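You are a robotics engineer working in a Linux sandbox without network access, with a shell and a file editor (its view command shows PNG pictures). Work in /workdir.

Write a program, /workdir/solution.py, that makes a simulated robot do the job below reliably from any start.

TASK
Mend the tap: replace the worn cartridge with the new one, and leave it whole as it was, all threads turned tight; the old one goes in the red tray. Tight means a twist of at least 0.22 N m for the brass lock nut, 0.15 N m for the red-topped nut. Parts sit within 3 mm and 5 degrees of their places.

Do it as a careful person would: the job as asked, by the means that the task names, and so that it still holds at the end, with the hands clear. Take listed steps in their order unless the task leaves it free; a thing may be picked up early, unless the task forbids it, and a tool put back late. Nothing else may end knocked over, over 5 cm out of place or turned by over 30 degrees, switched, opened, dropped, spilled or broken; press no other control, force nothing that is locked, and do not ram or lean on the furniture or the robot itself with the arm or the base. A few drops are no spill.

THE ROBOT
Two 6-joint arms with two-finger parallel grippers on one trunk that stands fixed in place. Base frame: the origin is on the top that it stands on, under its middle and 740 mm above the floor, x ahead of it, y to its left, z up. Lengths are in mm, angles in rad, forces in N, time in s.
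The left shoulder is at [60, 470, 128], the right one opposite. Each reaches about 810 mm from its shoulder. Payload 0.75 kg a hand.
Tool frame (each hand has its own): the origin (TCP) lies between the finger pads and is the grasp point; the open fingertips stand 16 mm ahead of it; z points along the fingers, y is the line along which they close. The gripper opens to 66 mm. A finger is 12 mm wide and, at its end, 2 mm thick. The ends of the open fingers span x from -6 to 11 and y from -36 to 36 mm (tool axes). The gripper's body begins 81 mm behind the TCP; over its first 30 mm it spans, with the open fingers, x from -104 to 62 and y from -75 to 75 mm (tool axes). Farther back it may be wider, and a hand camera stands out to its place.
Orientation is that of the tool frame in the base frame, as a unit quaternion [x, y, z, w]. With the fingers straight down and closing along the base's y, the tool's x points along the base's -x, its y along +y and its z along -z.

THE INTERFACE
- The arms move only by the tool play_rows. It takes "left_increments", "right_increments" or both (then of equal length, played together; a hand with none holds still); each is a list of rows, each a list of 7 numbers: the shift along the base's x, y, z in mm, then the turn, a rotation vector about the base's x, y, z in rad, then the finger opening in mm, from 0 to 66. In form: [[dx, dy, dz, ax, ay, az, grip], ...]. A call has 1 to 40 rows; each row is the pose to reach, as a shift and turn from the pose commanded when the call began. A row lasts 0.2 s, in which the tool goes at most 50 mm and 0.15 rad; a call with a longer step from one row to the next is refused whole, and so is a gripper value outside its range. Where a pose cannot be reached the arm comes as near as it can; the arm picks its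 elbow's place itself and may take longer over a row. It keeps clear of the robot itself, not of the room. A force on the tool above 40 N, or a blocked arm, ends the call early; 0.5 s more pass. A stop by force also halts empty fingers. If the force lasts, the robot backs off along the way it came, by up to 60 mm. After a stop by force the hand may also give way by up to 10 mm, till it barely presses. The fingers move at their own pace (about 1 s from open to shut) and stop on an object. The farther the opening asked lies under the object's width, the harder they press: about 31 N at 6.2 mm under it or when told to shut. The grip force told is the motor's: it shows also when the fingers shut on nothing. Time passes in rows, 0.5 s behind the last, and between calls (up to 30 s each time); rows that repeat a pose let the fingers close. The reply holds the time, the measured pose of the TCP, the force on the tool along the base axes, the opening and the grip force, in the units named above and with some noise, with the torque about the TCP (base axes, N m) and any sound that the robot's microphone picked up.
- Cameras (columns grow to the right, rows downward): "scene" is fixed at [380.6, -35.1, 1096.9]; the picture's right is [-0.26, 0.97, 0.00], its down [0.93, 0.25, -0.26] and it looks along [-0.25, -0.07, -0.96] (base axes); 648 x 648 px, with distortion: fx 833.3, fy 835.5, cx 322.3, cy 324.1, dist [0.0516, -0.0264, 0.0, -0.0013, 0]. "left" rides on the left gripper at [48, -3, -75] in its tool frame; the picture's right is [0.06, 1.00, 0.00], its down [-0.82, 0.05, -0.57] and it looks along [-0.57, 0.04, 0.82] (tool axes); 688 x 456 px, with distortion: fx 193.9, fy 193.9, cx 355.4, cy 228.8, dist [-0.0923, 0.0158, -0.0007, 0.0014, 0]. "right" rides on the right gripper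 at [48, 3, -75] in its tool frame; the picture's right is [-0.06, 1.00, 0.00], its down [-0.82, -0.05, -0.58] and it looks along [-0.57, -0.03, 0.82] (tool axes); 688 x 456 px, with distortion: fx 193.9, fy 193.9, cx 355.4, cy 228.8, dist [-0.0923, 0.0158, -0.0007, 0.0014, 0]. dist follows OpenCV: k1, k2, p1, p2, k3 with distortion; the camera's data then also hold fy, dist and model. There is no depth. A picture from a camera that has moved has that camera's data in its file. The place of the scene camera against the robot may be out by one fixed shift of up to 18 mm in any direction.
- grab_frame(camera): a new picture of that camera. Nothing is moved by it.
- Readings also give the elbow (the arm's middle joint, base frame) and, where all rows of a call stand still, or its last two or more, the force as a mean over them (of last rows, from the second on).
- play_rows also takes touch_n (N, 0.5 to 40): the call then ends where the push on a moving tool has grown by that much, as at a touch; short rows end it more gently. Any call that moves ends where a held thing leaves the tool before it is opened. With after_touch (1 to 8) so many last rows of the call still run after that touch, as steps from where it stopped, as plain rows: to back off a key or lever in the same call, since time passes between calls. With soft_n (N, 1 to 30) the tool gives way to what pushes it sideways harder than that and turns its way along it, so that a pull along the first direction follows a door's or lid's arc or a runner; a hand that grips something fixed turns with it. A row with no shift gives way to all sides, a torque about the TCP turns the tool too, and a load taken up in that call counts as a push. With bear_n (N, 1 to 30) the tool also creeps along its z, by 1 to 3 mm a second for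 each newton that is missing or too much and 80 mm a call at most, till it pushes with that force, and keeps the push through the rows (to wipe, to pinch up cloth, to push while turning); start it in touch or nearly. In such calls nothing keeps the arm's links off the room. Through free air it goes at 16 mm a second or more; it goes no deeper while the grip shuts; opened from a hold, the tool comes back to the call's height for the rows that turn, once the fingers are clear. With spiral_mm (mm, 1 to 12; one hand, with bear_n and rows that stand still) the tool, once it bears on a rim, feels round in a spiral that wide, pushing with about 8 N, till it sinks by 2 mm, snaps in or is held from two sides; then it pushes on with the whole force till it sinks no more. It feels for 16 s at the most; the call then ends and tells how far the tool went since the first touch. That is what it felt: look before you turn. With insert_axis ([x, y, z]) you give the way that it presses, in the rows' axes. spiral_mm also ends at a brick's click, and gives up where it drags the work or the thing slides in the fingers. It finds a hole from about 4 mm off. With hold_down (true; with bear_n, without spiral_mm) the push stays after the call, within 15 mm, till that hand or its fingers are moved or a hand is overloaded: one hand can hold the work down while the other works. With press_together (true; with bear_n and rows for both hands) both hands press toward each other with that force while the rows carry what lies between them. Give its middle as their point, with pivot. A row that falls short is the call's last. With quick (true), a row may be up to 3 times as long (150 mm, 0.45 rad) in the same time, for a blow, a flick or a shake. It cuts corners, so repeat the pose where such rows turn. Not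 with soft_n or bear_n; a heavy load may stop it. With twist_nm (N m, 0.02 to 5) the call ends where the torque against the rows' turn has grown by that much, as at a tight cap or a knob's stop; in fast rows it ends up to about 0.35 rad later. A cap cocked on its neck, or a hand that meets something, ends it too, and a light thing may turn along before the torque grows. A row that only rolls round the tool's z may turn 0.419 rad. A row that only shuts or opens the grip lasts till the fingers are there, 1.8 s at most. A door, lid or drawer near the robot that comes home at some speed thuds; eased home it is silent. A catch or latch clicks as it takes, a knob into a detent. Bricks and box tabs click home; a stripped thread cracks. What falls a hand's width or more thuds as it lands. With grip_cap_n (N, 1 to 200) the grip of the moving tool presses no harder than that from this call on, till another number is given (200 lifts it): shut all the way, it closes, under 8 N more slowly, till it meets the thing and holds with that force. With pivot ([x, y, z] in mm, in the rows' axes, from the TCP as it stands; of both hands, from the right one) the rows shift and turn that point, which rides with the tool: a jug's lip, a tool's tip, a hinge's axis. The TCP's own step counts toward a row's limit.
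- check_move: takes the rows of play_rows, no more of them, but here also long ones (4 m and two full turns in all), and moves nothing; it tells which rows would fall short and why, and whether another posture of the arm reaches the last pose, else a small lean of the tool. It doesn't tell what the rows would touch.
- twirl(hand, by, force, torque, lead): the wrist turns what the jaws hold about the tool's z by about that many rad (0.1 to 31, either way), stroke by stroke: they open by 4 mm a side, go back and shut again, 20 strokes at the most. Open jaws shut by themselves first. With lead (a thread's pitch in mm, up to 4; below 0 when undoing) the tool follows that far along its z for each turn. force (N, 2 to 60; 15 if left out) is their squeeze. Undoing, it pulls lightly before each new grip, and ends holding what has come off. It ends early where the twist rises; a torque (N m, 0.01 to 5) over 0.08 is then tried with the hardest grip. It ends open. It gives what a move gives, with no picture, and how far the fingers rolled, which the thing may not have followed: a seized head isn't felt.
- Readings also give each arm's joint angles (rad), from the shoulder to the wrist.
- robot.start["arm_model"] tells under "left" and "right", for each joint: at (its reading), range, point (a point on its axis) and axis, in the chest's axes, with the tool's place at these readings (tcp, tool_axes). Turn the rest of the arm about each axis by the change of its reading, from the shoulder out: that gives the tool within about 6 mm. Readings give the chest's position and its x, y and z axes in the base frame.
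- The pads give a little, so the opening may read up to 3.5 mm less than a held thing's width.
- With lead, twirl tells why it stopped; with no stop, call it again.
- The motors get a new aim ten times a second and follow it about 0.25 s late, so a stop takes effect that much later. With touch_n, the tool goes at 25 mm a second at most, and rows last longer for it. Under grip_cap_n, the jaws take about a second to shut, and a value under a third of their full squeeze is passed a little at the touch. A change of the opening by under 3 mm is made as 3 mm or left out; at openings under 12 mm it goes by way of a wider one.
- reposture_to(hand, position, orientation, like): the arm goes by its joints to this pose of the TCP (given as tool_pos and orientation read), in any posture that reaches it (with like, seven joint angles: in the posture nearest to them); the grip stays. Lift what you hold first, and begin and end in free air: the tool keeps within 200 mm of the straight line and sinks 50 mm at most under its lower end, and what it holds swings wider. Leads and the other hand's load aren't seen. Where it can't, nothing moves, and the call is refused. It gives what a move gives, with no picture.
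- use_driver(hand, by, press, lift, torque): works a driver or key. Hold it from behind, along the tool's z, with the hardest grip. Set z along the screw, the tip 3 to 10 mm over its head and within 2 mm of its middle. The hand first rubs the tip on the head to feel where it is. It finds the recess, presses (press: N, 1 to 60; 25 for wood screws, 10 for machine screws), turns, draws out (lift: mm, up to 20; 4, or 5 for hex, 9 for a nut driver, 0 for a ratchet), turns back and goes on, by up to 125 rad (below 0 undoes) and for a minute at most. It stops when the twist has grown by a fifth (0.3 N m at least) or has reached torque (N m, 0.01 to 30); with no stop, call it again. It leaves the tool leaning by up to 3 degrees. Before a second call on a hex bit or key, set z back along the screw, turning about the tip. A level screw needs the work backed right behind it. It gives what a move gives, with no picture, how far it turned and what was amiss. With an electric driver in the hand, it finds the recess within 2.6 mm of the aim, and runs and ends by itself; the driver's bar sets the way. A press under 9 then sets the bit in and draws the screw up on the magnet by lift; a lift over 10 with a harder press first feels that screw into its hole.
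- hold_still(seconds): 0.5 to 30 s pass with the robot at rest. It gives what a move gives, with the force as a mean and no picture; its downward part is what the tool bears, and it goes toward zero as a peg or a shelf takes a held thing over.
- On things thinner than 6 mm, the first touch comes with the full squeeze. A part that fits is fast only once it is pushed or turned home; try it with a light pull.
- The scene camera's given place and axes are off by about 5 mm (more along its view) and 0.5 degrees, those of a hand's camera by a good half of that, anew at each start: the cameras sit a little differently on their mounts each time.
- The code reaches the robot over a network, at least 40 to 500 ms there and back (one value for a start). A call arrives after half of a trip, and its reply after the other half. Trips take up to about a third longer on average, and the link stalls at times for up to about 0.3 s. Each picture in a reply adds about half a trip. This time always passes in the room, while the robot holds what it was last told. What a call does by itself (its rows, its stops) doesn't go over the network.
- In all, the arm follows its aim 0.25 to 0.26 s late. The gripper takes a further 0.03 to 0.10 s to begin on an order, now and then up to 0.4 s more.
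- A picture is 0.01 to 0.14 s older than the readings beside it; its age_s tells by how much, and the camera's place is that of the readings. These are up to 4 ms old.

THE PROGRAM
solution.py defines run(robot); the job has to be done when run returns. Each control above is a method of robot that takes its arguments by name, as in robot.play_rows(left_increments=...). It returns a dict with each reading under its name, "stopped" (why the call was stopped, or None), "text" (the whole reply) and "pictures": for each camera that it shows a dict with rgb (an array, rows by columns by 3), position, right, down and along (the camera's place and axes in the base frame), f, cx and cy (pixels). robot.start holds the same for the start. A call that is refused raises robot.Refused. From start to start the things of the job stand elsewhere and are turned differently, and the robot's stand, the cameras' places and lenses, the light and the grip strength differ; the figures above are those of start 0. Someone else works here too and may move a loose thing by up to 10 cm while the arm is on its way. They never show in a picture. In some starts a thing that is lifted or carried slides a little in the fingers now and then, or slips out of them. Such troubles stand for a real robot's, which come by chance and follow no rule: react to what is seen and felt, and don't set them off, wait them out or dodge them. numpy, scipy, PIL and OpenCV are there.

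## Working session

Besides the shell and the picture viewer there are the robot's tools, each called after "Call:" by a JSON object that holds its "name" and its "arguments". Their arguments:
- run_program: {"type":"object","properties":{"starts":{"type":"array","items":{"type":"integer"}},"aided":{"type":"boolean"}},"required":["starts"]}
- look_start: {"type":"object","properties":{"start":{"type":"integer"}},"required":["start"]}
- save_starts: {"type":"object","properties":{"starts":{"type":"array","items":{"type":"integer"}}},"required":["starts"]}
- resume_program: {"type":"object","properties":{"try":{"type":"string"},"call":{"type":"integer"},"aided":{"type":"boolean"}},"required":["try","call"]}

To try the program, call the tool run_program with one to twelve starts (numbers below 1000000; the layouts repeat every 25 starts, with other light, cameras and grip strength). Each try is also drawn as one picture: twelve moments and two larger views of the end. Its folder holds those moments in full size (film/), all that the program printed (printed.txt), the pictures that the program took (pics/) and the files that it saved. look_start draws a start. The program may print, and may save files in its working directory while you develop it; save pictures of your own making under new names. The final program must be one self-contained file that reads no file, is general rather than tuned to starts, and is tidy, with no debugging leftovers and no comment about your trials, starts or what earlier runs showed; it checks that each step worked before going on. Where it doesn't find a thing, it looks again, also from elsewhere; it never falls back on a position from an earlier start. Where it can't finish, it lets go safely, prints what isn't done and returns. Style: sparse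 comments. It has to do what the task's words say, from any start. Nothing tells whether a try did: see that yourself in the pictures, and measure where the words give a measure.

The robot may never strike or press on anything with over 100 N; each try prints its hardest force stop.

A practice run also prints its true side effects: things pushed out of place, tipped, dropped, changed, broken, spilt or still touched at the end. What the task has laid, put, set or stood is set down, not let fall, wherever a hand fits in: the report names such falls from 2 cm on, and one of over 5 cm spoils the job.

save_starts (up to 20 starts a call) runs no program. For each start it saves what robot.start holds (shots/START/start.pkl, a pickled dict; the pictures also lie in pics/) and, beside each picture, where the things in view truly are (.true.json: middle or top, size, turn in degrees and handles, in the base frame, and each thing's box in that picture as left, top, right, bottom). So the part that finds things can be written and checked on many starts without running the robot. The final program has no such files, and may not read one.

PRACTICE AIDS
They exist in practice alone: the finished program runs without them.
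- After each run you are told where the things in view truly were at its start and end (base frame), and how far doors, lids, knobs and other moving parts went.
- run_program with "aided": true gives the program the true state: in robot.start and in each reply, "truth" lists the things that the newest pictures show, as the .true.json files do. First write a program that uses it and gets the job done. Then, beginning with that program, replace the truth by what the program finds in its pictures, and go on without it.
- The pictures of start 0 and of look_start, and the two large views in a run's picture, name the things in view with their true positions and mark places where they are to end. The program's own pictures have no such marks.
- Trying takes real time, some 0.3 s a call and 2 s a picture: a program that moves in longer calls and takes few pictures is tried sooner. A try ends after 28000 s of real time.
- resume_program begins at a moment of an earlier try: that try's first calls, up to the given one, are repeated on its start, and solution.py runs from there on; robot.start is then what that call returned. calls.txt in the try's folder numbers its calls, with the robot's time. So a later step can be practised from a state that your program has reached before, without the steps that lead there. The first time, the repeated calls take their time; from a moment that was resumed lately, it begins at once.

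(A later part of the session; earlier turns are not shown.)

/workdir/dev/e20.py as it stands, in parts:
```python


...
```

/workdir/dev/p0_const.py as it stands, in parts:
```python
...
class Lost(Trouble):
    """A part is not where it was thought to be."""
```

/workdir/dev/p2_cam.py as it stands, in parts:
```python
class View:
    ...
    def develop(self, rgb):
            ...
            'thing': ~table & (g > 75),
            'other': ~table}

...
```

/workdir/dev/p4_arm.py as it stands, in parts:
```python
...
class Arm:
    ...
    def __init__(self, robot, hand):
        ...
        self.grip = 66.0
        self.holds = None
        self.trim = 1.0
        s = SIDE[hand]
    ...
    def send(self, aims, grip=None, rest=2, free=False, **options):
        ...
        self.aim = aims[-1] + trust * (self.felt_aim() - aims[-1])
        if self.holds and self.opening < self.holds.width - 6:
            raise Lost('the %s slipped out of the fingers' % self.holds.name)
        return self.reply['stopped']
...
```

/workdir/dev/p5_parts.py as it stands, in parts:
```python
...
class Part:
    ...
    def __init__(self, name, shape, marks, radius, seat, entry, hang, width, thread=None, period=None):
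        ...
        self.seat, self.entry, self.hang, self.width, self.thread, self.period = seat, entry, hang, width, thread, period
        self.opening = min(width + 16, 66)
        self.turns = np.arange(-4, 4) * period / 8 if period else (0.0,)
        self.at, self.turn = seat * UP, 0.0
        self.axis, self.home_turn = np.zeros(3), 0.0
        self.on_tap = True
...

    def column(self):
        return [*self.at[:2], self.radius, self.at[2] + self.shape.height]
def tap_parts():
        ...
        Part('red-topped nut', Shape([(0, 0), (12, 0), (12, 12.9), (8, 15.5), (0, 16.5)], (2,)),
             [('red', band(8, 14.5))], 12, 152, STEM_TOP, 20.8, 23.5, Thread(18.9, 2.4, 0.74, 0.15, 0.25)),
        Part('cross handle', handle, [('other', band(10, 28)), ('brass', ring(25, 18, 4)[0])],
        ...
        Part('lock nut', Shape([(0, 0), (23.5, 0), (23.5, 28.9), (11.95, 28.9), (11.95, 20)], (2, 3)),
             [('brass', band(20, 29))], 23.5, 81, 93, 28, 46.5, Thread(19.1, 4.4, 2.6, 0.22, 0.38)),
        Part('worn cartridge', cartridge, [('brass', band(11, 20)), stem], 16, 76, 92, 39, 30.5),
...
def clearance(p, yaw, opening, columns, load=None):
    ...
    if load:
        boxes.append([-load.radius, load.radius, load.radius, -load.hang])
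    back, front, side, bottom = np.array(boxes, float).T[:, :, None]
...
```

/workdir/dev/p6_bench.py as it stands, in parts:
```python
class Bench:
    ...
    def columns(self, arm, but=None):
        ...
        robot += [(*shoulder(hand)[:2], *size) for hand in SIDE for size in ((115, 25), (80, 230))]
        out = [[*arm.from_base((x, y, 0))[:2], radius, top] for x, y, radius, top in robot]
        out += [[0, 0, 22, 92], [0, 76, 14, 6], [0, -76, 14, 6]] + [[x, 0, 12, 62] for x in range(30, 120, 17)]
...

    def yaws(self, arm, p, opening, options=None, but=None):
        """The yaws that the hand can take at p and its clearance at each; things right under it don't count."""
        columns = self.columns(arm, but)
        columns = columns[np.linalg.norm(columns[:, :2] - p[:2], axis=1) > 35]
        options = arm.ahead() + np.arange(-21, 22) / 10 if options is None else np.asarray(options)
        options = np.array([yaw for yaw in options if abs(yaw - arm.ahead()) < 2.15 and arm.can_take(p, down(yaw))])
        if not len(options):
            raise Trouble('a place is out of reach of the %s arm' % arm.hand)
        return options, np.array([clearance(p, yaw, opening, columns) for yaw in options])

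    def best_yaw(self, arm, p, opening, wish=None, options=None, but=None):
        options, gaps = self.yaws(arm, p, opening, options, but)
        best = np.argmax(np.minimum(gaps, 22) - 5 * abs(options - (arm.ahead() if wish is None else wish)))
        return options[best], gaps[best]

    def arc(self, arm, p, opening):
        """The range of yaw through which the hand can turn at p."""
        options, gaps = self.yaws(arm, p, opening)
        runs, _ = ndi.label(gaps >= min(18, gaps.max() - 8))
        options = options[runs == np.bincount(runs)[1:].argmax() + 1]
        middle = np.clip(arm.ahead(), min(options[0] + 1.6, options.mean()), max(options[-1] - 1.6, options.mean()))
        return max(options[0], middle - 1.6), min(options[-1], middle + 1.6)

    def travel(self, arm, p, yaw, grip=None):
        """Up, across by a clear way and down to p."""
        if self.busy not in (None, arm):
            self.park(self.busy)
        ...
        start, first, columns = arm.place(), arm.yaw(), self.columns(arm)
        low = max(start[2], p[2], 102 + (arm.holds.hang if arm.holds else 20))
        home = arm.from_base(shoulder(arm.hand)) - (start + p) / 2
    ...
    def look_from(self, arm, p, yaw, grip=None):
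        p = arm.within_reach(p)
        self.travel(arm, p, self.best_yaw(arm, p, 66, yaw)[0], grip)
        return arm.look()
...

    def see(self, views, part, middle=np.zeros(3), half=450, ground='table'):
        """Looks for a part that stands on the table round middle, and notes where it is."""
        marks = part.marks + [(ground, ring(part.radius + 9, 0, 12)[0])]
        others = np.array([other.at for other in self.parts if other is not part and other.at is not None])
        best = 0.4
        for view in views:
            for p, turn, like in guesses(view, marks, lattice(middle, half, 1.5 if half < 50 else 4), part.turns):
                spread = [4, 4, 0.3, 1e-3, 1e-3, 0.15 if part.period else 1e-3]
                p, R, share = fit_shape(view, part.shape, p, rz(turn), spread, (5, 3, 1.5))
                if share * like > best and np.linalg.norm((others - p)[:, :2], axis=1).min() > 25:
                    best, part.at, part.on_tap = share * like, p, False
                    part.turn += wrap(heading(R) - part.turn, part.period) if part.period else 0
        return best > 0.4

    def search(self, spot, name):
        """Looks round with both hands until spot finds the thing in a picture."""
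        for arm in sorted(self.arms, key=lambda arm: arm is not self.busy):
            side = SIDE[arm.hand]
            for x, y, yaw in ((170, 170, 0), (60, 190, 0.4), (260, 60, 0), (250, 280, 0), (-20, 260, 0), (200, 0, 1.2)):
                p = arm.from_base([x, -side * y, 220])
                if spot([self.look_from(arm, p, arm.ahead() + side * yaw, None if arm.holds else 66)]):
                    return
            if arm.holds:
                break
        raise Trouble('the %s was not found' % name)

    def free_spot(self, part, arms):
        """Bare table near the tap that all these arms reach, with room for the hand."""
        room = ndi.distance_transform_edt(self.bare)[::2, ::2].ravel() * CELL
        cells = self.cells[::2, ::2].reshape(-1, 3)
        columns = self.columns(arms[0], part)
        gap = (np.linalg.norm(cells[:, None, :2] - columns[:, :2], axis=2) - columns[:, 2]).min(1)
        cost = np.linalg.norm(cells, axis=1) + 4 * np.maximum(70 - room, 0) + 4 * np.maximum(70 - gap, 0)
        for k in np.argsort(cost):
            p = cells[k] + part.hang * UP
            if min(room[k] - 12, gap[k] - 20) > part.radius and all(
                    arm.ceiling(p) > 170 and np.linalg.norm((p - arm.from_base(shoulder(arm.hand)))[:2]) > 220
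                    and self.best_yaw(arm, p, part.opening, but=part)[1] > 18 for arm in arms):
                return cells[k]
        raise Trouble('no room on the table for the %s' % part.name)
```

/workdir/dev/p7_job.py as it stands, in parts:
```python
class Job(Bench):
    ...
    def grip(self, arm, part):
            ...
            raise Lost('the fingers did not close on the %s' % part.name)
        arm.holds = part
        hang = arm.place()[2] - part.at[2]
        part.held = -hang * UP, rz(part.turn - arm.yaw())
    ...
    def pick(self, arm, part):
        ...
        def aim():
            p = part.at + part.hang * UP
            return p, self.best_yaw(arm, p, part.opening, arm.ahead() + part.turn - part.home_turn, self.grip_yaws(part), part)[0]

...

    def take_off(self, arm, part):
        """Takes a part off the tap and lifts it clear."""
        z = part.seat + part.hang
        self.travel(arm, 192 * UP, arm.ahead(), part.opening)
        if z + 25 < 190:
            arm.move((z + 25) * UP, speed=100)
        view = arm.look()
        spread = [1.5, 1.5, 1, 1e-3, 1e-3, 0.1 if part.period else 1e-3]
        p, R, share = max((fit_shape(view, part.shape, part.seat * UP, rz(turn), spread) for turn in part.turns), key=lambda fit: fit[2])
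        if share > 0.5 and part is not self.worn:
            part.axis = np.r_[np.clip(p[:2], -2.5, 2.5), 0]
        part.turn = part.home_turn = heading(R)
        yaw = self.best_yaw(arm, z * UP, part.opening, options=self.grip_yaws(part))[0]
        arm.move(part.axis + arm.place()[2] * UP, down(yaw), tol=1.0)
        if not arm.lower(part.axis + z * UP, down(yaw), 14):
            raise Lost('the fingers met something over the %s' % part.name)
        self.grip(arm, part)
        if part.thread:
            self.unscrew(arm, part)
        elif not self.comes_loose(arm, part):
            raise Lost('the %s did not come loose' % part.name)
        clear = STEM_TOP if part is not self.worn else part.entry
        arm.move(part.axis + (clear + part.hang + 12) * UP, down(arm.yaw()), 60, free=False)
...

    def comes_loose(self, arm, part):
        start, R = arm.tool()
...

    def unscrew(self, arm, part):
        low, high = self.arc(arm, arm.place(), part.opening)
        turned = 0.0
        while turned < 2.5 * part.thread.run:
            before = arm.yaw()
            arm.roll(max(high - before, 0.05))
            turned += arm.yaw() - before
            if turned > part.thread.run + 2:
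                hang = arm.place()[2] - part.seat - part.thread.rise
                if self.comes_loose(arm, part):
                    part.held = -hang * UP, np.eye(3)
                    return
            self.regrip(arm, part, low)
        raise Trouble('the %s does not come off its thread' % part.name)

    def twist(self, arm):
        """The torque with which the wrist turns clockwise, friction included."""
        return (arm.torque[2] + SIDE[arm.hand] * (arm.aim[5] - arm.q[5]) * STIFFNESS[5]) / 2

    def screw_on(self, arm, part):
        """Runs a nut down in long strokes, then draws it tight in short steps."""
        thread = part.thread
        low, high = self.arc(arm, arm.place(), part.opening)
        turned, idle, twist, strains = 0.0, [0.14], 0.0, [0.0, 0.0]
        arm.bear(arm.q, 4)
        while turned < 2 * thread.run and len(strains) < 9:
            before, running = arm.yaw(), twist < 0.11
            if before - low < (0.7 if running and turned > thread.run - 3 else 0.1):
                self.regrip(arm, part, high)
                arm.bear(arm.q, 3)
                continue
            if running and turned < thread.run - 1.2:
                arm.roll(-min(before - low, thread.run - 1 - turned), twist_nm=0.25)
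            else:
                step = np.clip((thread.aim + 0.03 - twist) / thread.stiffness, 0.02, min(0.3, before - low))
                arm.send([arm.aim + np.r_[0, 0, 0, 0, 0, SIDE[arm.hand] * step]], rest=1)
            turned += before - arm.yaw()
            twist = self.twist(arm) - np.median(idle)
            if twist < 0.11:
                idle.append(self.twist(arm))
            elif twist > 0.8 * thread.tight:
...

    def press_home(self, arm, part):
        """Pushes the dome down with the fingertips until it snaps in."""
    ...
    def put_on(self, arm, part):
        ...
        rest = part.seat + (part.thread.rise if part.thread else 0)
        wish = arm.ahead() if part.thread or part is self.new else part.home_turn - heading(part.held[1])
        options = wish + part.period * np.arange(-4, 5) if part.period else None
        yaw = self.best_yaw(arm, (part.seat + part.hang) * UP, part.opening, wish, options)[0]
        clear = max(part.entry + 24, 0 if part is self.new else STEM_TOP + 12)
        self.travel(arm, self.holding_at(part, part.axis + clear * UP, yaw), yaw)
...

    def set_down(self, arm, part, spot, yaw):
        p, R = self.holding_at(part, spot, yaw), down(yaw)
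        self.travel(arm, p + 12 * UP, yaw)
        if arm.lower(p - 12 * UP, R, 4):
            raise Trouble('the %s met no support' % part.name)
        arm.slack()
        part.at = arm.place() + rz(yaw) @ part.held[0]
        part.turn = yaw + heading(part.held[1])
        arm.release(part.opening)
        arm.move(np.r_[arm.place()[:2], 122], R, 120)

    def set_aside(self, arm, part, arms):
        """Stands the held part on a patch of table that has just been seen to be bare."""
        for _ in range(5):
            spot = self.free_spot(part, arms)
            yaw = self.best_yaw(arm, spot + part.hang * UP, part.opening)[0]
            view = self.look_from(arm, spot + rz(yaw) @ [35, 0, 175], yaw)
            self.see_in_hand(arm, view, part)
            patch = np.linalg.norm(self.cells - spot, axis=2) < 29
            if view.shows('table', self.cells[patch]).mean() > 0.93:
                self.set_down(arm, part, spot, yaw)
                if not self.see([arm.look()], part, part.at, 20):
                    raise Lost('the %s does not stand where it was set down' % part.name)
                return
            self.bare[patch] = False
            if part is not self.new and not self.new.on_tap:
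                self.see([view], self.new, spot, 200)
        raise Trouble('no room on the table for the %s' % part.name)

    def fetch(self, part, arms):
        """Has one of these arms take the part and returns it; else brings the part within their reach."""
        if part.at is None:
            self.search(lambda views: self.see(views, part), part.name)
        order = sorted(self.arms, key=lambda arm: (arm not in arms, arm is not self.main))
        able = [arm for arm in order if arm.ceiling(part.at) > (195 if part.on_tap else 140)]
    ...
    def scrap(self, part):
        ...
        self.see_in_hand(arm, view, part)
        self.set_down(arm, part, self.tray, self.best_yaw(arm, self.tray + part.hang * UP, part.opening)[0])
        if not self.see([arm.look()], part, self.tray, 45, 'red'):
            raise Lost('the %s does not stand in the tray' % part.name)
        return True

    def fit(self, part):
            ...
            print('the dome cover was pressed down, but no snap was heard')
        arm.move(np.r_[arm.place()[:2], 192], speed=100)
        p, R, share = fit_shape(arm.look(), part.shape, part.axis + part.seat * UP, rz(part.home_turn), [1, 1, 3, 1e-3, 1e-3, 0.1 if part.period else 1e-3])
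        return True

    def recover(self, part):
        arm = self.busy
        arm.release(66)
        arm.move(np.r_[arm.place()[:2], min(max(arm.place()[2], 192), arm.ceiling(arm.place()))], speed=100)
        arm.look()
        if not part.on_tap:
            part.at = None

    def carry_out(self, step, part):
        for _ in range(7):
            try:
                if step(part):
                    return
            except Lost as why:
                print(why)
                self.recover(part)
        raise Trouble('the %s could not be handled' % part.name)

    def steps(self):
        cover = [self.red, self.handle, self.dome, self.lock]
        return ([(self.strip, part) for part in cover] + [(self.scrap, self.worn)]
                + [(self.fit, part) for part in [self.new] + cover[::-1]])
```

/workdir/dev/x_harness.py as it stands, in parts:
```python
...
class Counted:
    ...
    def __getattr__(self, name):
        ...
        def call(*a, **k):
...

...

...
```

```bash
cd /workdir; python3 - <<'E'
def sub(path, old, new):
    s=open(path).read(); assert s.count(old)==1,(path,old,s.count(old)); open(path,'w').write(s.replace(old,new))
def block(path, a, b, new):
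    s=open(path).read(); i=s.index(a); j=s.index(b,i) if b else len(s); open(path,'w').write(s[:i]+new+s[j:])
B,J,A='dev/p6_bench.py','dev/p7_job.py','dev/p4_arm.py'
sub(B,"out = [[*arm.from_base((x, y, 0))[:2], radius, top] for x, y, radius, top in robot]",
 "out = [[*np.mean([a.from_base((x, y, 0))[:2] for a in self.arms], 0), radius, top] for x, y, radius, top in robot]")
block(B,"    def yaws(","    def travel(",'''    def yaws(self, arm, p, opening, options=None, but=None):
        """Yaws for the hand at p and its clearance at each, -inf out of reach; things right under it don't count."""
        columns = self.columns(arm, but)
        columns = columns[np.linalg.norm(columns[:, :2] - p[:2], axis=1) > 35]
        options = arm.ahead() + np.arange(-21, 22) / 10 if options is None else np.asarray(options)
        able = [abs(yaw - arm.ahead()) < 2.15 and arm.can_take(p, down(yaw)) for yaw in options]
        return options, np.where(able, [clearance(p, yaw, opening, columns) for yaw in options], -np.inf)

    def best_yaw(self, arm, p, opening, wish=None, options=None, but=None):
        options, gaps = self.yaws(arm, p, opening, options, but)
        if gaps.max() == -np.inf:
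            raise Trouble('a place is out of reach of the %s arm' % arm.hand)
        return options[np.argmax(np.minimum(gaps, 22) - 5 * abs(options - (arm.ahead() if wish is None else wish)))]

    def arc(self, arm, p, opening):
        """The range of yaw through which the hand can turn at p."""
        options, gaps = self.yaws(arm, p, opening)
        for room in (18, 14, 10, 7):
            runs, _ = ndi.label(gaps >= min(room, gaps.max() - 10))
            free = options[runs == np.bincount(runs)[1:].argmax() + 1]
            if np.ptp(free) > 1.45:
                break
        middle = np.clip(arm.ahead(), min(free[0] + 1.6, free.mean()), max(free[-1] - 1.6, free.mean()))
        return max(free[0], middle - 1.6), min(free[-1], middle + 1.6)

''')
sub(B,"self.travel(arm, p, self.best_yaw(arm, p, 66, yaw)[0], grip)","self.travel(arm, p, self.best_yaw(arm, p, 66, yaw), grip)")
sub(B,"102 + (arm.holds.hang if arm.holds else 20))","102 + (arm.holds.hanging() if arm.holds else 20))")
block(B,"    def see(self","    def search(",'''    def see(self, views, part, middle=np.zeros(3), half=450, ground='table'):
        """Looks for a part that stands on the table round middle, and notes where it is."""
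        marks = part.marks + [(ground, ring(part.radius + 9, 0, 12)[0])]
        others = np.array([other.at for other in self.parts if other is not part and other.at is not None] + [0 * UP])
        best = 0.42
        for view in views:
            for p, turn, like in guesses(view, marks, lattice(middle, half, 1.5 if half < 50 else 4), part.turns):
                spread = [4, 4, 0.3, 1e-3, 1e-3, 0.15 if part.period else 1e-3]
                p, R, share = fit_shape(view, part.shape, p, rz(turn), spread, (7, 5, 3, 1.5))
                if share * like ** 0.5 > best and np.linalg.norm((others - p)[:, :2], axis=1).min() > 25:
                    best, part.at, part.on_tap = share * like ** 0.5, p, False
                    part.turn += wrap(heading(R) - part.turn, part.period) if part.period else 0
        return best > 0.42

    def see_on_tap(self, view, part, highest):
        """Looks for a part on the tap's axis, from its seat up to this height, and notes where it is."""
        spread = [1.2, 1.2, 2, 1e-3, 1e-3, 0.1 if part.period else 1e-3]
        fits = [fit_shape(view, part.shape, part.axis + z * UP, rz(turn), spread)
                for z in np.arange(part.seat, highest + 1, 4) for turn in part.turns]
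        likes = [likeness(view, part.marks, p[None], R)[0] for p, R, _ in fits]
        p, R, share = fits[np.argmax([fit[2] * like ** 0.5 for fit, like in zip(fits, likes)])]
        log('   on tap', part.name, p.round(1), 'yaw %.2f share %.2f like %.2f' % (heading(R), share, max(likes)))
        if share > 0.5 and max(likes) > 0.4:
            part.at, part.turn, part.on_tap = p, heading(R), True
            return True
        return False

''')
block(B,"    def free_spot(",None,'''    def free_spot(self, part, arms):
        """Bare table near the tap that all these arms reach, with room for the hand.

        The strip that both arms reach is spared for passing parts from one to the other.
        """
        room = ndi.distance_transform_edt(self.bare)[::2, ::2].ravel() * CELL
        cells = self.cells[::2, ::2].reshape(-1, 3)
        columns = self.columns(arms[0], part)
        gap = (np.linalg.norm(cells[:, None, :2] - columns[:, :2], axis=2) - columns[:, 2]).min(1)
        far = {arm: np.linalg.norm((cells - arm.from_base(shoulder(arm.hand)))[:, :2], axis=1) for arm in self.arms}
        cost = np.linalg.norm(cells, axis=1) + 4 * np.maximum(70 - room, 0) + 4 * np.maximum(70 - gap, 0)
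        cost += 2 * sum(np.clip(610 - far[arm], 0, 60) for arm in self.arms if arm not in arms)
        reached = np.all([(far[arm] > 220) & (far[arm] < 545) for arm in arms], 0)
        for margin in (18, 8):
            fit = np.flatnonzero(reached & (np.minimum(room + 6, gap) > part.radius + margin))
            for k in fit[np.argsort(cost[fit])][:150]:
                if all(self.yaws(arm, cells[k] + part.hang * UP, part.opening, but=part)[1].max() > margin for arm in arms):
                    return cells[k]
        raise Trouble('no room on the table for the %s' % part.name)
''')
sub('dev/p5_parts.py',"""    def column(self):""","""    def hanging(self):
        return -self.held[0][2]

    def column(self):""")
sub('dev/p5_parts.py',"boxes.append([-load.radius, load.radius, load.radius, -load.hang])","boxes.append([-load.radius, load.radius, load.radius, -load.hanging()])")
sub('dev/p5_parts.py',"self.axis, self.home_turn = np.zeros(3), 0.0","self.axis, self.home_turn = np.zeros(3), None")
sub('dev/p5_parts.py',"0.74, 0.15, 0.25)","0.74, 0.15, 0.22)")
sub('dev/p5_parts.py',"2.6, 0.22, 0.38)","2.6, 0.22, 0.36)")
sub(A,"        self.holds = None\n        self.trim","        self.holds, self.gap = None, 0.0\n        self.trim")
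sub(A,"if self.holds and self.opening < self.holds.width - 6:\n            raise Lost('the %s slipped out of the fingers' % self.holds.name)",
 "if self.holds and self.opening < self.gap - 4:\n            slipped, self.holds = self.holds, None\n            raise Slipped('the %s slipped in the fingers' % slipped.name)")
sub('dev/p0_const.py','''    """A part is not where it was thought to be."""
''','''    """A part is not where it was thought to be."""


class Slipped(Lost):
    """A held part has left its place between the fingers."""
''')
sub(J,"        arm.holds = part\n","        arm.holds, arm.gap = part, arm.opening\n")
sub(J,"return p, self.best_yaw(arm, p, part.opening, arm.ahead() + part.turn - part.home_turn, self.grip_yaws(part), part)[0]",
 "wish = arm.ahead() + (part.turn - part.home_turn if part.period else 0)\n            return p, self.best_yaw(arm, p, part.opening, wish, self.grip_yaws(part), part)")
block(J,"    def take_off(","    def comes_loose(",'''    def take_off(self, arm, part):
        """Takes a part off the tap and lifts it clear."""
        z = part.at[2] + part.hang
        self.travel(arm, min(z + 25, 192) * UP, self.best_yaw(arm, z * UP, part.opening), part.opening)
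        if not self.see_on_tap(arm.look(), part, part.at[2]):
            raise Lost('the %s was not seen on the tap' % part.name)
        if part.home_turn is None:
            part.axis, part.home_turn = np.r_[np.clip(part.at[:2], -2.5, 2.5), 0], part.turn
        part.at = part.axis + (z - part.hang) * UP
        yaw = self.best_yaw(arm, z * UP, part.opening, options=self.grip_yaws(part))
        arm.move(part.axis + arm.place()[2] * UP, down(yaw), tol=1.2)
        if not arm.lower(part.axis + z * UP, down(yaw), 9):
            raise Lost('the fingers met something over the %s' % part.name)
        self.grip(arm, part)
        if part.thread:
            self.unscrew(arm, part)
        elif not self.comes_loose(arm, part):
            raise Lost('the %s did not come loose' % part.name)
        arm.move(part.axis + (part.clear + part.hang + 12) * UP, down(arm.yaw()), 60, free=False)
        part.on_tap, part.at = False, None

''')
sub('dev/p5_parts.py',"        self.opening = min(width + 16, 66)\n","        self.opening = min(width + 16, 66)\n        self.clear = STEM_TOP if seat + shape.height != STEM_TOP else entry\n")
block(J,"    def unscrew(","    def press_home(",'''    def unscrew(self, arm, part):
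        low, high = self.arc(arm, arm.place(), part.opening)
        turned = 0.0
        for _ in range(80):
            before = arm.yaw()
            arm.roll(max(high - before, 0.05))
            turned += arm.yaw() - before
            if turned > part.thread.run + 2:
                hang = arm.place()[2] - part.seat - part.thread.rise
                if self.comes_loose(arm, part):
                    part.held = -hang * UP, np.eye(3)
                    return
            if turned > 2.5 * part.thread.run:
                break
            self.regrip(arm, part, low)
        raise Trouble('the %s does not come off its thread' % part.name)

    def screw_on(self, arm, part):
        """Runs a nut down in long strokes, then draws it tight in short steps.

        The twist is the wrist's torque less that of free running. A hand that strays has begun to slip round the nut.
        """
        thread = part.thread
        low, high = self.arc(arm, arm.place(), part.opening)
        turned, idle, twists, strayed = 0.0, [0.15], [0.0, 0.0], False
        arm.bear(arm.q, 4)
        for _ in range(150):
            if strayed or arm.yaw() - low < 0.1:
                self.regrip(arm, part, high)
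                arm.bear(arm.q, 3)
            before = arm.yaw()
            if turned < thread.run - 1.2 and twists[-1] < 0.12:
                arm.roll(-min(before - low, thread.run - 1 - turned), twist_nm=0.25)
            else:
                step = np.clip((thread.aim + 0.04 - twists[-1]) / thread.stiffness, 0.04, 0.2)
                arm.send([arm.aim + np.r_[0, 0, 0, 0, 0, SIDE[arm.hand] * step]], rest=1)
            turned += before - arm.yaw()
            twists.append(arm.torque[2] - np.median(idle))
            if twists[-1] < 0.08:
                idle.append(arm.torque[2])
            strayed = np.linalg.norm((arm.place() - part.axis)[:2]) > 3.2
            second, first = sorted(twists)[-2:]
            tight = (first + second) / 2 > thread.tight + 0.04
            if second >= thread.aim or tight and strayed or turned > 1.6 * thread.run or sum(np.array(twists) > thread.tight) > 8:
                break
        arm.release(part.opening)
        log('   tight', part.name, 'turned %.2f idle %.2f' % (turned, np.median(idle)), np.round(twists[-9:], 2))
        if not tight or turned < 0.7 * thread.run:
            raise Lost('the %s did not run down and come tight' % part.name)

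''')
sub(J,"yaw = self.best_yaw(arm, (part.seat + part.hang) * UP, part.opening, wish, options)[0]","yaw = self.best_yaw(arm, (part.seat + part.hang) * UP, part.opening, wish, options)")
sub(J,"wish = arm.ahead() if part.thread or part is self.new else part.home_turn - heading(part.held[1])","wish = part.home_turn - heading(part.held[1]) if part is self.handle or part is self.dome else arm.ahead()")
sub(J,"clear = max(part.entry + 24, 0 if part is self.new else STEM_TOP + 12)","clear = max(part.entry + 24, part.clear + 12)")
block(J,"    def set_down(","    def fetch(",'''    def set_down(self, arm, part, spot, yaw):
        p, R = self.holding_at(part, spot, yaw), down(yaw)
        self.travel(arm, p + 16 * UP, yaw)
        if arm.lower(p - 14 * UP, R, 4):
            raise Lost('the %s met no support' % part.name)
        arm.slack()
        part.at = arm.place() + rz(yaw) @ part.held[0]
        part.turn = yaw + heading(part.held[1])
        arm.release(part.opening)
        arm.move(np.r_[arm.place()[:2], 122], R, 120)
        if not self.see([arm.look()], part, part.at, 20, 'red' if spot is self.tray else 'table'):
            raise Lost('the %s does not stand where it was set down' % part.name)

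    def set_aside(self, arm, part, arms):
        """Stands the held part on a patch of table that has just been seen to be bare."""
        for _ in range(5):
            spot = self.free_spot(part, arms)
            yaw = self.best_yaw(arm, spot + part.hang * UP, part.opening)
            view = self.look_from(arm, spot + rz(yaw) @ [35, 0, 175], yaw)
            self.see_in_hand(arm, view, part)
            patch = np.linalg.norm(self.cells - spot, axis=2) < 29
            if view.shows('table', self.cells[patch]).mean() > 0.93:
                return self.set_down(arm, part, spot, yaw)
            self.bare[patch] = False
            if part is not self.new and not self.new.on_tap:
                self.see([view], self.new, spot, 200)
        raise Trouble('no room on the table for the %s' % part.name)

''')
sub(J,'''        self.set_down(arm, part, self.tray, self.best_yaw(arm, self.tray + part.hang * UP, part.opening)[0])
        if not self.see([arm.look()], part, self.tray, 45, 'red'):
            raise Lost('the %s does not stand in the tray' % part.name)
''','''        self.set_down(arm, part, self.tray, self.best_yaw(arm, self.tray + part.hang * UP, part.opening))
''')
block(J,"        arm.move(np.r_[arm.place()[:2], 192], speed=100)\n        p, R, share","    def steps(",'''        arm.move(np.r_[arm.place()[:2], 192], speed=100)
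        if not self.see_on_tap(arm.look(), part, part.seat + 4) or part.at[2] > part.seat + 2.4:
            raise Lost('the %s does not sit in its place' % part.name)
        return True

    def rise(self, arm):
        p = arm.place()
        arm.move(np.r_[p[:2], max(p[2], min(195, arm.ceiling(p)))], speed=100)

    def save_caught(self, arm, part):
        """Sets down a cartridge that the fingers have caught again by its neck or stem."""
        arm.slack()
        arm.fingers(0)
        if arm.opening < 4:
            return False
        arm.holds, arm.gap = part, arm.opening
        part.held = -np.interp(arm.opening, [7, 13, 21, 30], [82, 60, 50, 43]) * UP, np.eye(3)
        part.on_tap, part.at = False, None
        self.rise(arm)
        self.set_aside(arm, part, [arm])
        return True

    def recover(self, part, why):
        """Lets go after a mishap and finds the part again."""
        arm = self.busy
        if isinstance(why, Slipped) and part in (self.worn, self.new) and self.save_caught(arm, part):
            return
        arm.release(part.opening)
        self.rise(arm)
        near = arm.place() * [1, 1, 0]
        part.on_tap, part.at = False, None
        view = self.look_from(arm, near + 200 * UP, arm.yaw(), 66)
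        if np.linalg.norm(near) < 50 and self.see_on_tap(view, part, part.seat + 8):
            return
        if not self.see([view], part, near, 200):
            self.search(lambda views: self.see(views, part), part.name)

    def carry_out(self, step, part):
        mishap = None
        for _ in range(9):
            try:
                if mishap:
                    self.recover(part, mishap)
                    mishap = None
                if step(part):
                    return
            except Lost as why:
                print(why)
                mishap = why
        raise Trouble('the %s could not be handled' % part.name)

''')
s=open(J).read()
s=s.replace('''        if part.at is None:
            self.search(lambda views: self.see(views, part), part.name)
        order''','''        if part.at is None:
            self.search(lambda views: self.see(views, part), part.name)
        order''')
open(J,'w').write(s)
E
grep -n "best_yaw" dev/p*.py | grep "\[[01]\]"
```

```text
(no output)
```

```bash
cd /workdir; cat > tmp/ed.py <<'E'
def sub(path, old, new):
    s=open(path).read(); assert s.count(old)==1,(path,old,s.count(old)); open(path,'w').write(s.replace(old,new))
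def block(path, a, b, new):
    s=open(path).read(); i=s.index(a); j=s.index(b,i) if b else len(s); open(path,'w').write(s[:i]+new+s[j:])
B,J,A,P,H='dev/p6_bench.py','dev/p7_job.py','dev/p4_arm.py','dev/p5_parts.py','dev/x_harness.py'
E
python3 - <<'E'
exec(open('/workdir/tmp/ed.py').read())
sub(J,"wish = arm.ahead() + (part.turn - part.home_turn if part.period else 0)","wish = arm.ahead() + (part.turn - part.home_turn if part in (self.handle, self.dome) else 0)")
sub(J,"if part is self.handle or part is self.dome else arm.ahead()","if part in (self.handle, self.dome) else arm.ahead()")
sub('dev/p2_cam.py',"""            'other': ~table}""","""            'other': ~table,
            'ground': table | red}""")
sub(B,"def see(self, views, part, middle=np.zeros(3), half=450, ground='table'):","def see(self, views, part, middle=np.zeros(3), half=450):")
sub(B,"[(ground, ring(part.radius + 9, 0, 12)[0])]","[('table' if part is self.red else 'ground', ring(part.radius + 9, 0, 12)[0])]")
sub(J,"part.at, 20, 'red' if spot is self.tray else 'table'):","part.at, 20):")
block(J,"        near = arm.place() * [1, 1, 0]","    def carry_out(",'''        near = arm.place() * [1, 1, 0]
        part.on_tap, part.at = False, None
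        if arm.ceiling(0 * UP) > 195 and self.see_on_tap(self.look_from(arm, 195 * UP, arm.ahead(), 66), part, part.seat + 8):
            return
        if not self.see([self.look_from(arm, near + 200 * UP, arm.ahead(), 66)], part, near, 200):
            self.search(lambda views: self.see(views, part), part.name)

''')
sub(H,'''            r = f(*a, **k)
''','''            cut = name == 'play_rows' and self.inject(k)
            r = f(*a, **k)
            if cut: r['stopped'] = 'injected slip'
''')
sub(H,'''    def __getattr__(self, name):''','''    def inject(self, k):
        job, plan = STATE.get('job'), STATE.get('plan', {})
        arm = job and job.busy
        if not arm or not arm.holds or STATE['k'] not in plan or not any(w in callers(9) for w in ('move', 'lower')): return False
        rows = k[arm.hand + '_increments']
        n = plan[STATE['k']]
        if n >= len(rows):
            plan[STATE['k']] -= len(rows); return False
        del plan[STATE['k']]
        rows += [list(rows[-1]) for _ in range(4)]
        for row in rows[n:n + 2]: row[6] = min(66.0, arm.opening + 7)
        del rows[min(n + 4, 40):]
        print('  INJECT', arm.holds.name, callers(5), 'from', arm.place().round(), 'row', n)
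        return True
    def __getattr__(self, name):''')
sub(H,'''def callers():
    import sys
    f, out = sys._getframe(2), []
    while f and len(out) < 3:''','''def callers(most=3):
    import sys
    f, out = sys._getframe(2), []
    while f and len(out) < most:''')
sub(H,"def drive(robot, resume=None, first=0, last=10):","def drive(robot, resume=None, first=0, last=10, plan=None, skip=False):")
sub(H,'''    try:
        if not resume:''','''    STATE.update(job=job, plan=plan or {}, k=-1)
    try:
        if not resume:''')
sub(H,'''            job.carry_out(step, part)
''','''            STATE['k'] = k
            try: job.carry_out(step, part)
            except Trouble as e:
                if not skip: raise
                print('SKIPPED', STATE['label'], repr(e)); part.at, part.on_tap = None, False
                if job.busy: job.busy.holds = None
                continue
''')
E
cat > dev/e21.py <<'E'


def run(robot):
    rng = np.random.default_rng(int(abs(robot.start['right_tool_pos'][0] * 10 + robot.start['left_tool_pos'][1] * 1000)))
    drive(robot, last=6, plan={k: int(rng.integers(3, 50)) for k in range(6)}, skip=True)
E
cat > tmp/b8.py <<'E'
exec(open('/workdir/tmp/lib.py').read())
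S=pickle.load(open('/workdir/tmp/set.pkl','rb'))
def mk(d):
    v=View.__new__(View); v.__dict__.update(d); v.develop(np.array(Image.open(d['file']).convert('RGB')).astype(np.float32)); return v
import collections
res=collections.defaultdict(list)
L=[]
def log(*a): L.append(a)
for d in S:
    k=d['k']
    if not d['where'].startswith(('take_off<','fit<carry')): continue
    v=mk(d); j=Job(Fake(start(0)[0]))
    absent={0:None,1:0,2:1,3:2,4:3,5:3}[k]
    for kk,tag in ((k,d['where'][:4]),(absent,'absent')):
        if kk is None: continue
        part=j.parts[kk]; ok=j.see_on_tap(v,part,part.seat+(8 if tag=='absent' else 0)); w=L[-1][-1].split()
        res[kk,tag].append((ok,float(w[3]),float(w[5]),L[-1][2][2]-part.seat,float(w[1])))
for key in sorted(res):
    r=np.array(res[key]); print(key,len(r),'ok',r[:,0].sum(),'share',r[:,1].min(),r[:,1].max(),'like',r[:,2].min(),r[:,2].max(),'dz %.1f %.1f'%(r[:,3].min(),r[:,3].max()),'yaw',abs(r[:,4]).max())
E
python3 tmp/b8.py
```

```text
(0, 'absent') 18 ok 0.0 share 0.25 0.41 like 0.01 0.01 dz -2.3 9.0 yaw 0.0
(0, 'fit<') 4 ok 4.0 share 0.73 0.83 like 0.93 0.93 dz -0.1 0.7 yaw 0.0
(0, 'take') 12 ok 12.0 share 0.68 0.85 like 0.76 1.01 dz -0.4 1.0 yaw 0.0
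(1, 'absent') 18 ok 0.0 share 0.13 0.27 like 0.42 0.72 dz -1.5 9.2 yaw 0.82
(1, 'fit<') 6 ok 6.0 share 0.66 0.77 like 1.01 1.01 dz -0.8 -0.1 yaw 0.01
(1, 'take') 12 ok 12.0 share 0.53 0.67 like 1.01 1.01 dz -0.9 -0.3 yaw 0.3
(2, 'absent') 17 ok 0.0 share 0.23 0.42 like 0.53 0.8 dz -3.8 -0.2 yaw 0.0
(2, 'fit<') 6 ok 6.0 share 0.68 0.76 like 0.99 0.99 dz 0.0 1.0 yaw 0.0
(2, 'take') 12 ok 12.0 share 0.68 0.77 like 0.95 1.01 dz -0.3 0.9 yaw 0.0
(3, 'absent') 19 ok 0.0 share 0.2 0.33 like 0.18 0.43 dz -1.7 7.5 yaw 0.0
(3, 'fit<') 6 ok 6.0 share 0.75 0.9 like 1.01 1.01 dz -0.8 0.3 yaw 0.0
(3, 'take') 11 ok 11.0 share 0.6 0.77 like 1.01 1.01 dz -0.5 0.3 yaw 0.0
(4, 'take') 11 ok 9.0 share 0.46 0.63 like 0.97 1.01 dz -0.4 1.5 yaw 0.0
(5, 'fit<') 8 ok 8.0 share 0.61 0.73 like 0.83 0.88 dz -0.5 0.3 yaw 0.0
```

```bash
cd /workdir && ls -la . dev tmp | head -120 && wc -l dev/p*.py dev/x_harness.py && cat mk.sh
```

```text
.:
total 100
drwxr-xr-x  9 agent agent  4096 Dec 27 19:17 .
drwxr-xr-x 22 root  root   4096 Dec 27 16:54 ..
drwxr-xr-x  2 agent agent  4096 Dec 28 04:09 dev
drwxr-xr-x  2 agent agent  4096 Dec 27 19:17 dev_explore
-rwxr-xr-x  1 agent agent   157 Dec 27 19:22 mk.sh
drwxr-xr-x  2 agent agent  4096 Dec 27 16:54 pics
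drwxr-xr-x 44 agent agent  4096 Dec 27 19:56 runs
drwxr-xr-x 42 agent agent  4096 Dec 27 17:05 shots
-rw-r--r--  1 agent agent 61101 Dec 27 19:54 solution.py
drwxr-xr-x  3 agent agent  4096 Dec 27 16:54 start0
drwxr-xr-x  2 agent agent  4096 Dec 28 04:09 tmp

dev:
total 172
drwxr-xr-x 2 agent agent  4096 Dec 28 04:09 .
drwxr-xr-x 9 agent agent  4096 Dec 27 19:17 ..
-rw-r--r-- 1 agent agent  1325 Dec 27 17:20 e1.py
-rw-r--r-- 1 agent agent  1054 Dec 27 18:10 e10.py
-rw-r--r-- 1 agent agent   857 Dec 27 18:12 e11.py
-rw-r--r-- 1 agent agent  1050 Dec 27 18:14 e12.py
-rw-r--r-- 1 agent agent   903 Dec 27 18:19 e13.py
-rw-r--r-- 1 agent agent   304 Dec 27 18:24 e14.py
-rw-r--r-- 1 agent agent  1065 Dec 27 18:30 e15.py
-rw-r--r-- 1 agent agent  1334 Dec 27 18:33 e16.py
-rw-r--r-- 1 agent agent   986 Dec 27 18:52 e17.py
-rw-r--r-- 1 agent agent  2263 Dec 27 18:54 e18.py
-rw-r--r-- 1 agent agent   821 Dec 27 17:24 e2.py
-rw-r--r-- 1 agent agent    35 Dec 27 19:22 e20.py
-rw-r--r-- 1 agent agent   230 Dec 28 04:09 e21.py
-rw-r--r-- 1 agent agent   658 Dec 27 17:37 e3.py
-rw-r--r-- 1 agent agent   793 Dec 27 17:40 e4.py
-rw-r--r-- 1 agent agent   755 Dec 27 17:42 e5.py
-rw-r--r-- 1 agent agent   600 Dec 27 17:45 e6.py
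-rw-r--r-- 1 agent agent   772 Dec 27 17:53 e7.py
-rw-r--r-- 1 agent agent  1407 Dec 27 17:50 e8.py
-rw-r--r-- 1 agent agent   766 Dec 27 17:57 e9.py
-rw-r--r-- 1 agent agent   894 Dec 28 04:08 p0_const.py
-rw-r--r-- 1 agent agent  2069 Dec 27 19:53 p1_kin.py
-rw-r--r-- 1 agent agent  2915 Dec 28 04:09 p2_cam.py
-rw-r--r-- 1 agent agent  3336 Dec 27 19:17 p3_edges.py
-rw-r--r-- 1 agent agent  4456 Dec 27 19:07 p3b_shapes.py
-rw-r--r-- 1 agent agent  2720 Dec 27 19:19 p3c_search.py
-rw-r--r-- 1 agent agent 11455 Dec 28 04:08 p4_arm.py
-rw-r--r-- 1 agent agent  3755 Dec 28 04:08 p5_parts.py
-rw-r--r-- 1 agent agent 11842 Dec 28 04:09 p6_bench.py
-rw-r--r-- 1 agent agent 14988 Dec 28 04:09 p7_job.py
-rw-r--r-- 1 agent agent  2017 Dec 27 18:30 x_common.py
-rw-r--r-- 1 agent agent  6598 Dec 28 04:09 x_harness.py

tmp:
total 126580
drwxr-xr-x 2 agent agent      4096 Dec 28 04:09 .
drwxr-xr-x 9 agent agent      4096 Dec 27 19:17 ..
-rw-r--r-- 1 agent agent   1246529 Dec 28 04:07 a.png
-rw-r--r-- 1 agent agent       784 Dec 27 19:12 a1.py
-rw-r--r-- 1 agent agent       840 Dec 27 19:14 a2.py
-rw-r--r-- 1 agent agent       459 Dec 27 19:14 a3.py
-rw-r--r-- 1 agent agent       425 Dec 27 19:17 a4.py
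-rw-r--r-- 1 agent agent       277 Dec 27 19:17 a5.py
-rw-r--r-- 1 agent agent       770 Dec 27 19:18 a6.py
-rw-r--r-- 1 agent agent       617 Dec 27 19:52 a7.py
-rw-r--r-- 1 agent agent       604 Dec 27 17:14 an1.py
-rw-r--r-- 1 agent agent       261 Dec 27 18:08 an10.py
-rw-r--r-- 1 agent agent       312 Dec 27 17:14 an2.py
-rw-r--r-- 1 agent agent       956 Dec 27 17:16 an3.py
-rw-r--r-- 1 agent agent       344 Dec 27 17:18 an4.py
-rw-r--r-- 1 agent agent      3804 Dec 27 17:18 an5.py
-rw-r--r-- 1 agent agent      1042 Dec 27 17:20 an6.py
-rw-r--r-- 1 agent agent       489 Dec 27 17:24 an7.py
-rw-r--r-- 1 agent agent       326 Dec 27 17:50 an8.py
-rw-r--r-- 1 agent agent       634 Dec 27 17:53 an9.py
-rw-r--r-- 1 agent agent    221758 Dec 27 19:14 b.png
-rw-r--r-- 1 agent agent       312 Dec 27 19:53 b1.py
-rw-r--r-- 1 agent agent       363 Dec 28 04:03 b2.py
-rw-r--r-- 1 agent agent       458 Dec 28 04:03 b3.py
-rw-r--r-- 1 agent agent      1188 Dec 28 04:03 b4.py
-rw-r--r-- 1 agent agent       350 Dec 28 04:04 b5.py
-rw-r--r-- 1 agent agent       600 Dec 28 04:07 b6.py
-rw-r--r-- 1 agent agent      1309 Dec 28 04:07 b7.py
-rw-r--r-- 1 agent agent      1005 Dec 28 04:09 b8.py
-rw-r--r-- 1 agent agent      2307 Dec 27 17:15 ba1.py
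-rw-r--r-- 1 agent agent      1056 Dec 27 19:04 col.py
-rw-r--r-- 1 agent agent       374 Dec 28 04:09 ed.py
-rw-r--r-- 1 agent agent   1319755 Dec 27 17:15 f_005_start0.png
-rw-r--r-- 1 agent agent   1252224 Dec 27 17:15 f_005_start19.png
-rw-r--r-- 1 agent agent   1353019 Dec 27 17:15 f_005_start3.png
-rw-r--r-- 1 agent agent 111304644 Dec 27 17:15 fit1.pkl
-rw-r--r-- 1 agent agent      3638 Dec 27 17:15 fit1.py
-rw-r--r-- 1 agent agent      1029 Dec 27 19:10 h1.py
-rw-r--r-- 1 agent agent       392 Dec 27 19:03 lay.py
-rw-r--r-- 1 agent agent      3538 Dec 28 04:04 lib.py
-rw-r--r-- 1 agent agent       170 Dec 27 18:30 ls.py
-rw-r--r-- 1 agent agent   3600394 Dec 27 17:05 m0.png
-rw-r--r-- 1 agent agent       578 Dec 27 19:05 m1.py
-rw-r--r-- 1 agent agent   3275512 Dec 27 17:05 m12.png
-rw-r--r-- 1 agent agent   1205763 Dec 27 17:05 m18.png
-rw-r--r-- 1 agent agent      4076 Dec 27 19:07 m2.py
-rw-r--r-- 1 agent agent   3339611 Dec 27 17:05 m6.png
-rw-r--r-- 1 agent agent      1265 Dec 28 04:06 mkset.py
-rw-r--r-- 1 agent agent       823 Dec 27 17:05 mont.py
-rw-r--r-- 1 agent agent       425 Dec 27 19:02 multi.py
-rw-r--r-- 1 agent agent    308416 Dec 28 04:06 set.pkl
-rw-r--r-- 1 agent agent       432 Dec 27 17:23 show.py
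-rw-r--r-- 1 agent agent       683 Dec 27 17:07 tile.py
-rw-r--r-- 1 agent agent    983592 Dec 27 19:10 z.png
-rw-r--r-- 1 agent agent       838 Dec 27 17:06 z.py
   31 dev/p0_const.py
   73 dev/p1_kin.py
   58 dev/p2_cam.py
   69 dev/p3_edges.py
   98 dev/p3b_shapes.py
   57 dev/p3c_search.py
  253 dev/p4_arm.py
   68 dev/p5_parts.py
  212 dev/p6_bench.py
  323 dev/p7_job.py
  120 dev/x_harness.py
 1362 total
#!/bin/bash
cd /workdir; cat dev/p[0-9]*.py dev/x_harness.py "${1:-dev/e20.py}" > solution.py; python3 -c "import ast;ast.parse(open('solution.py').read())"
```

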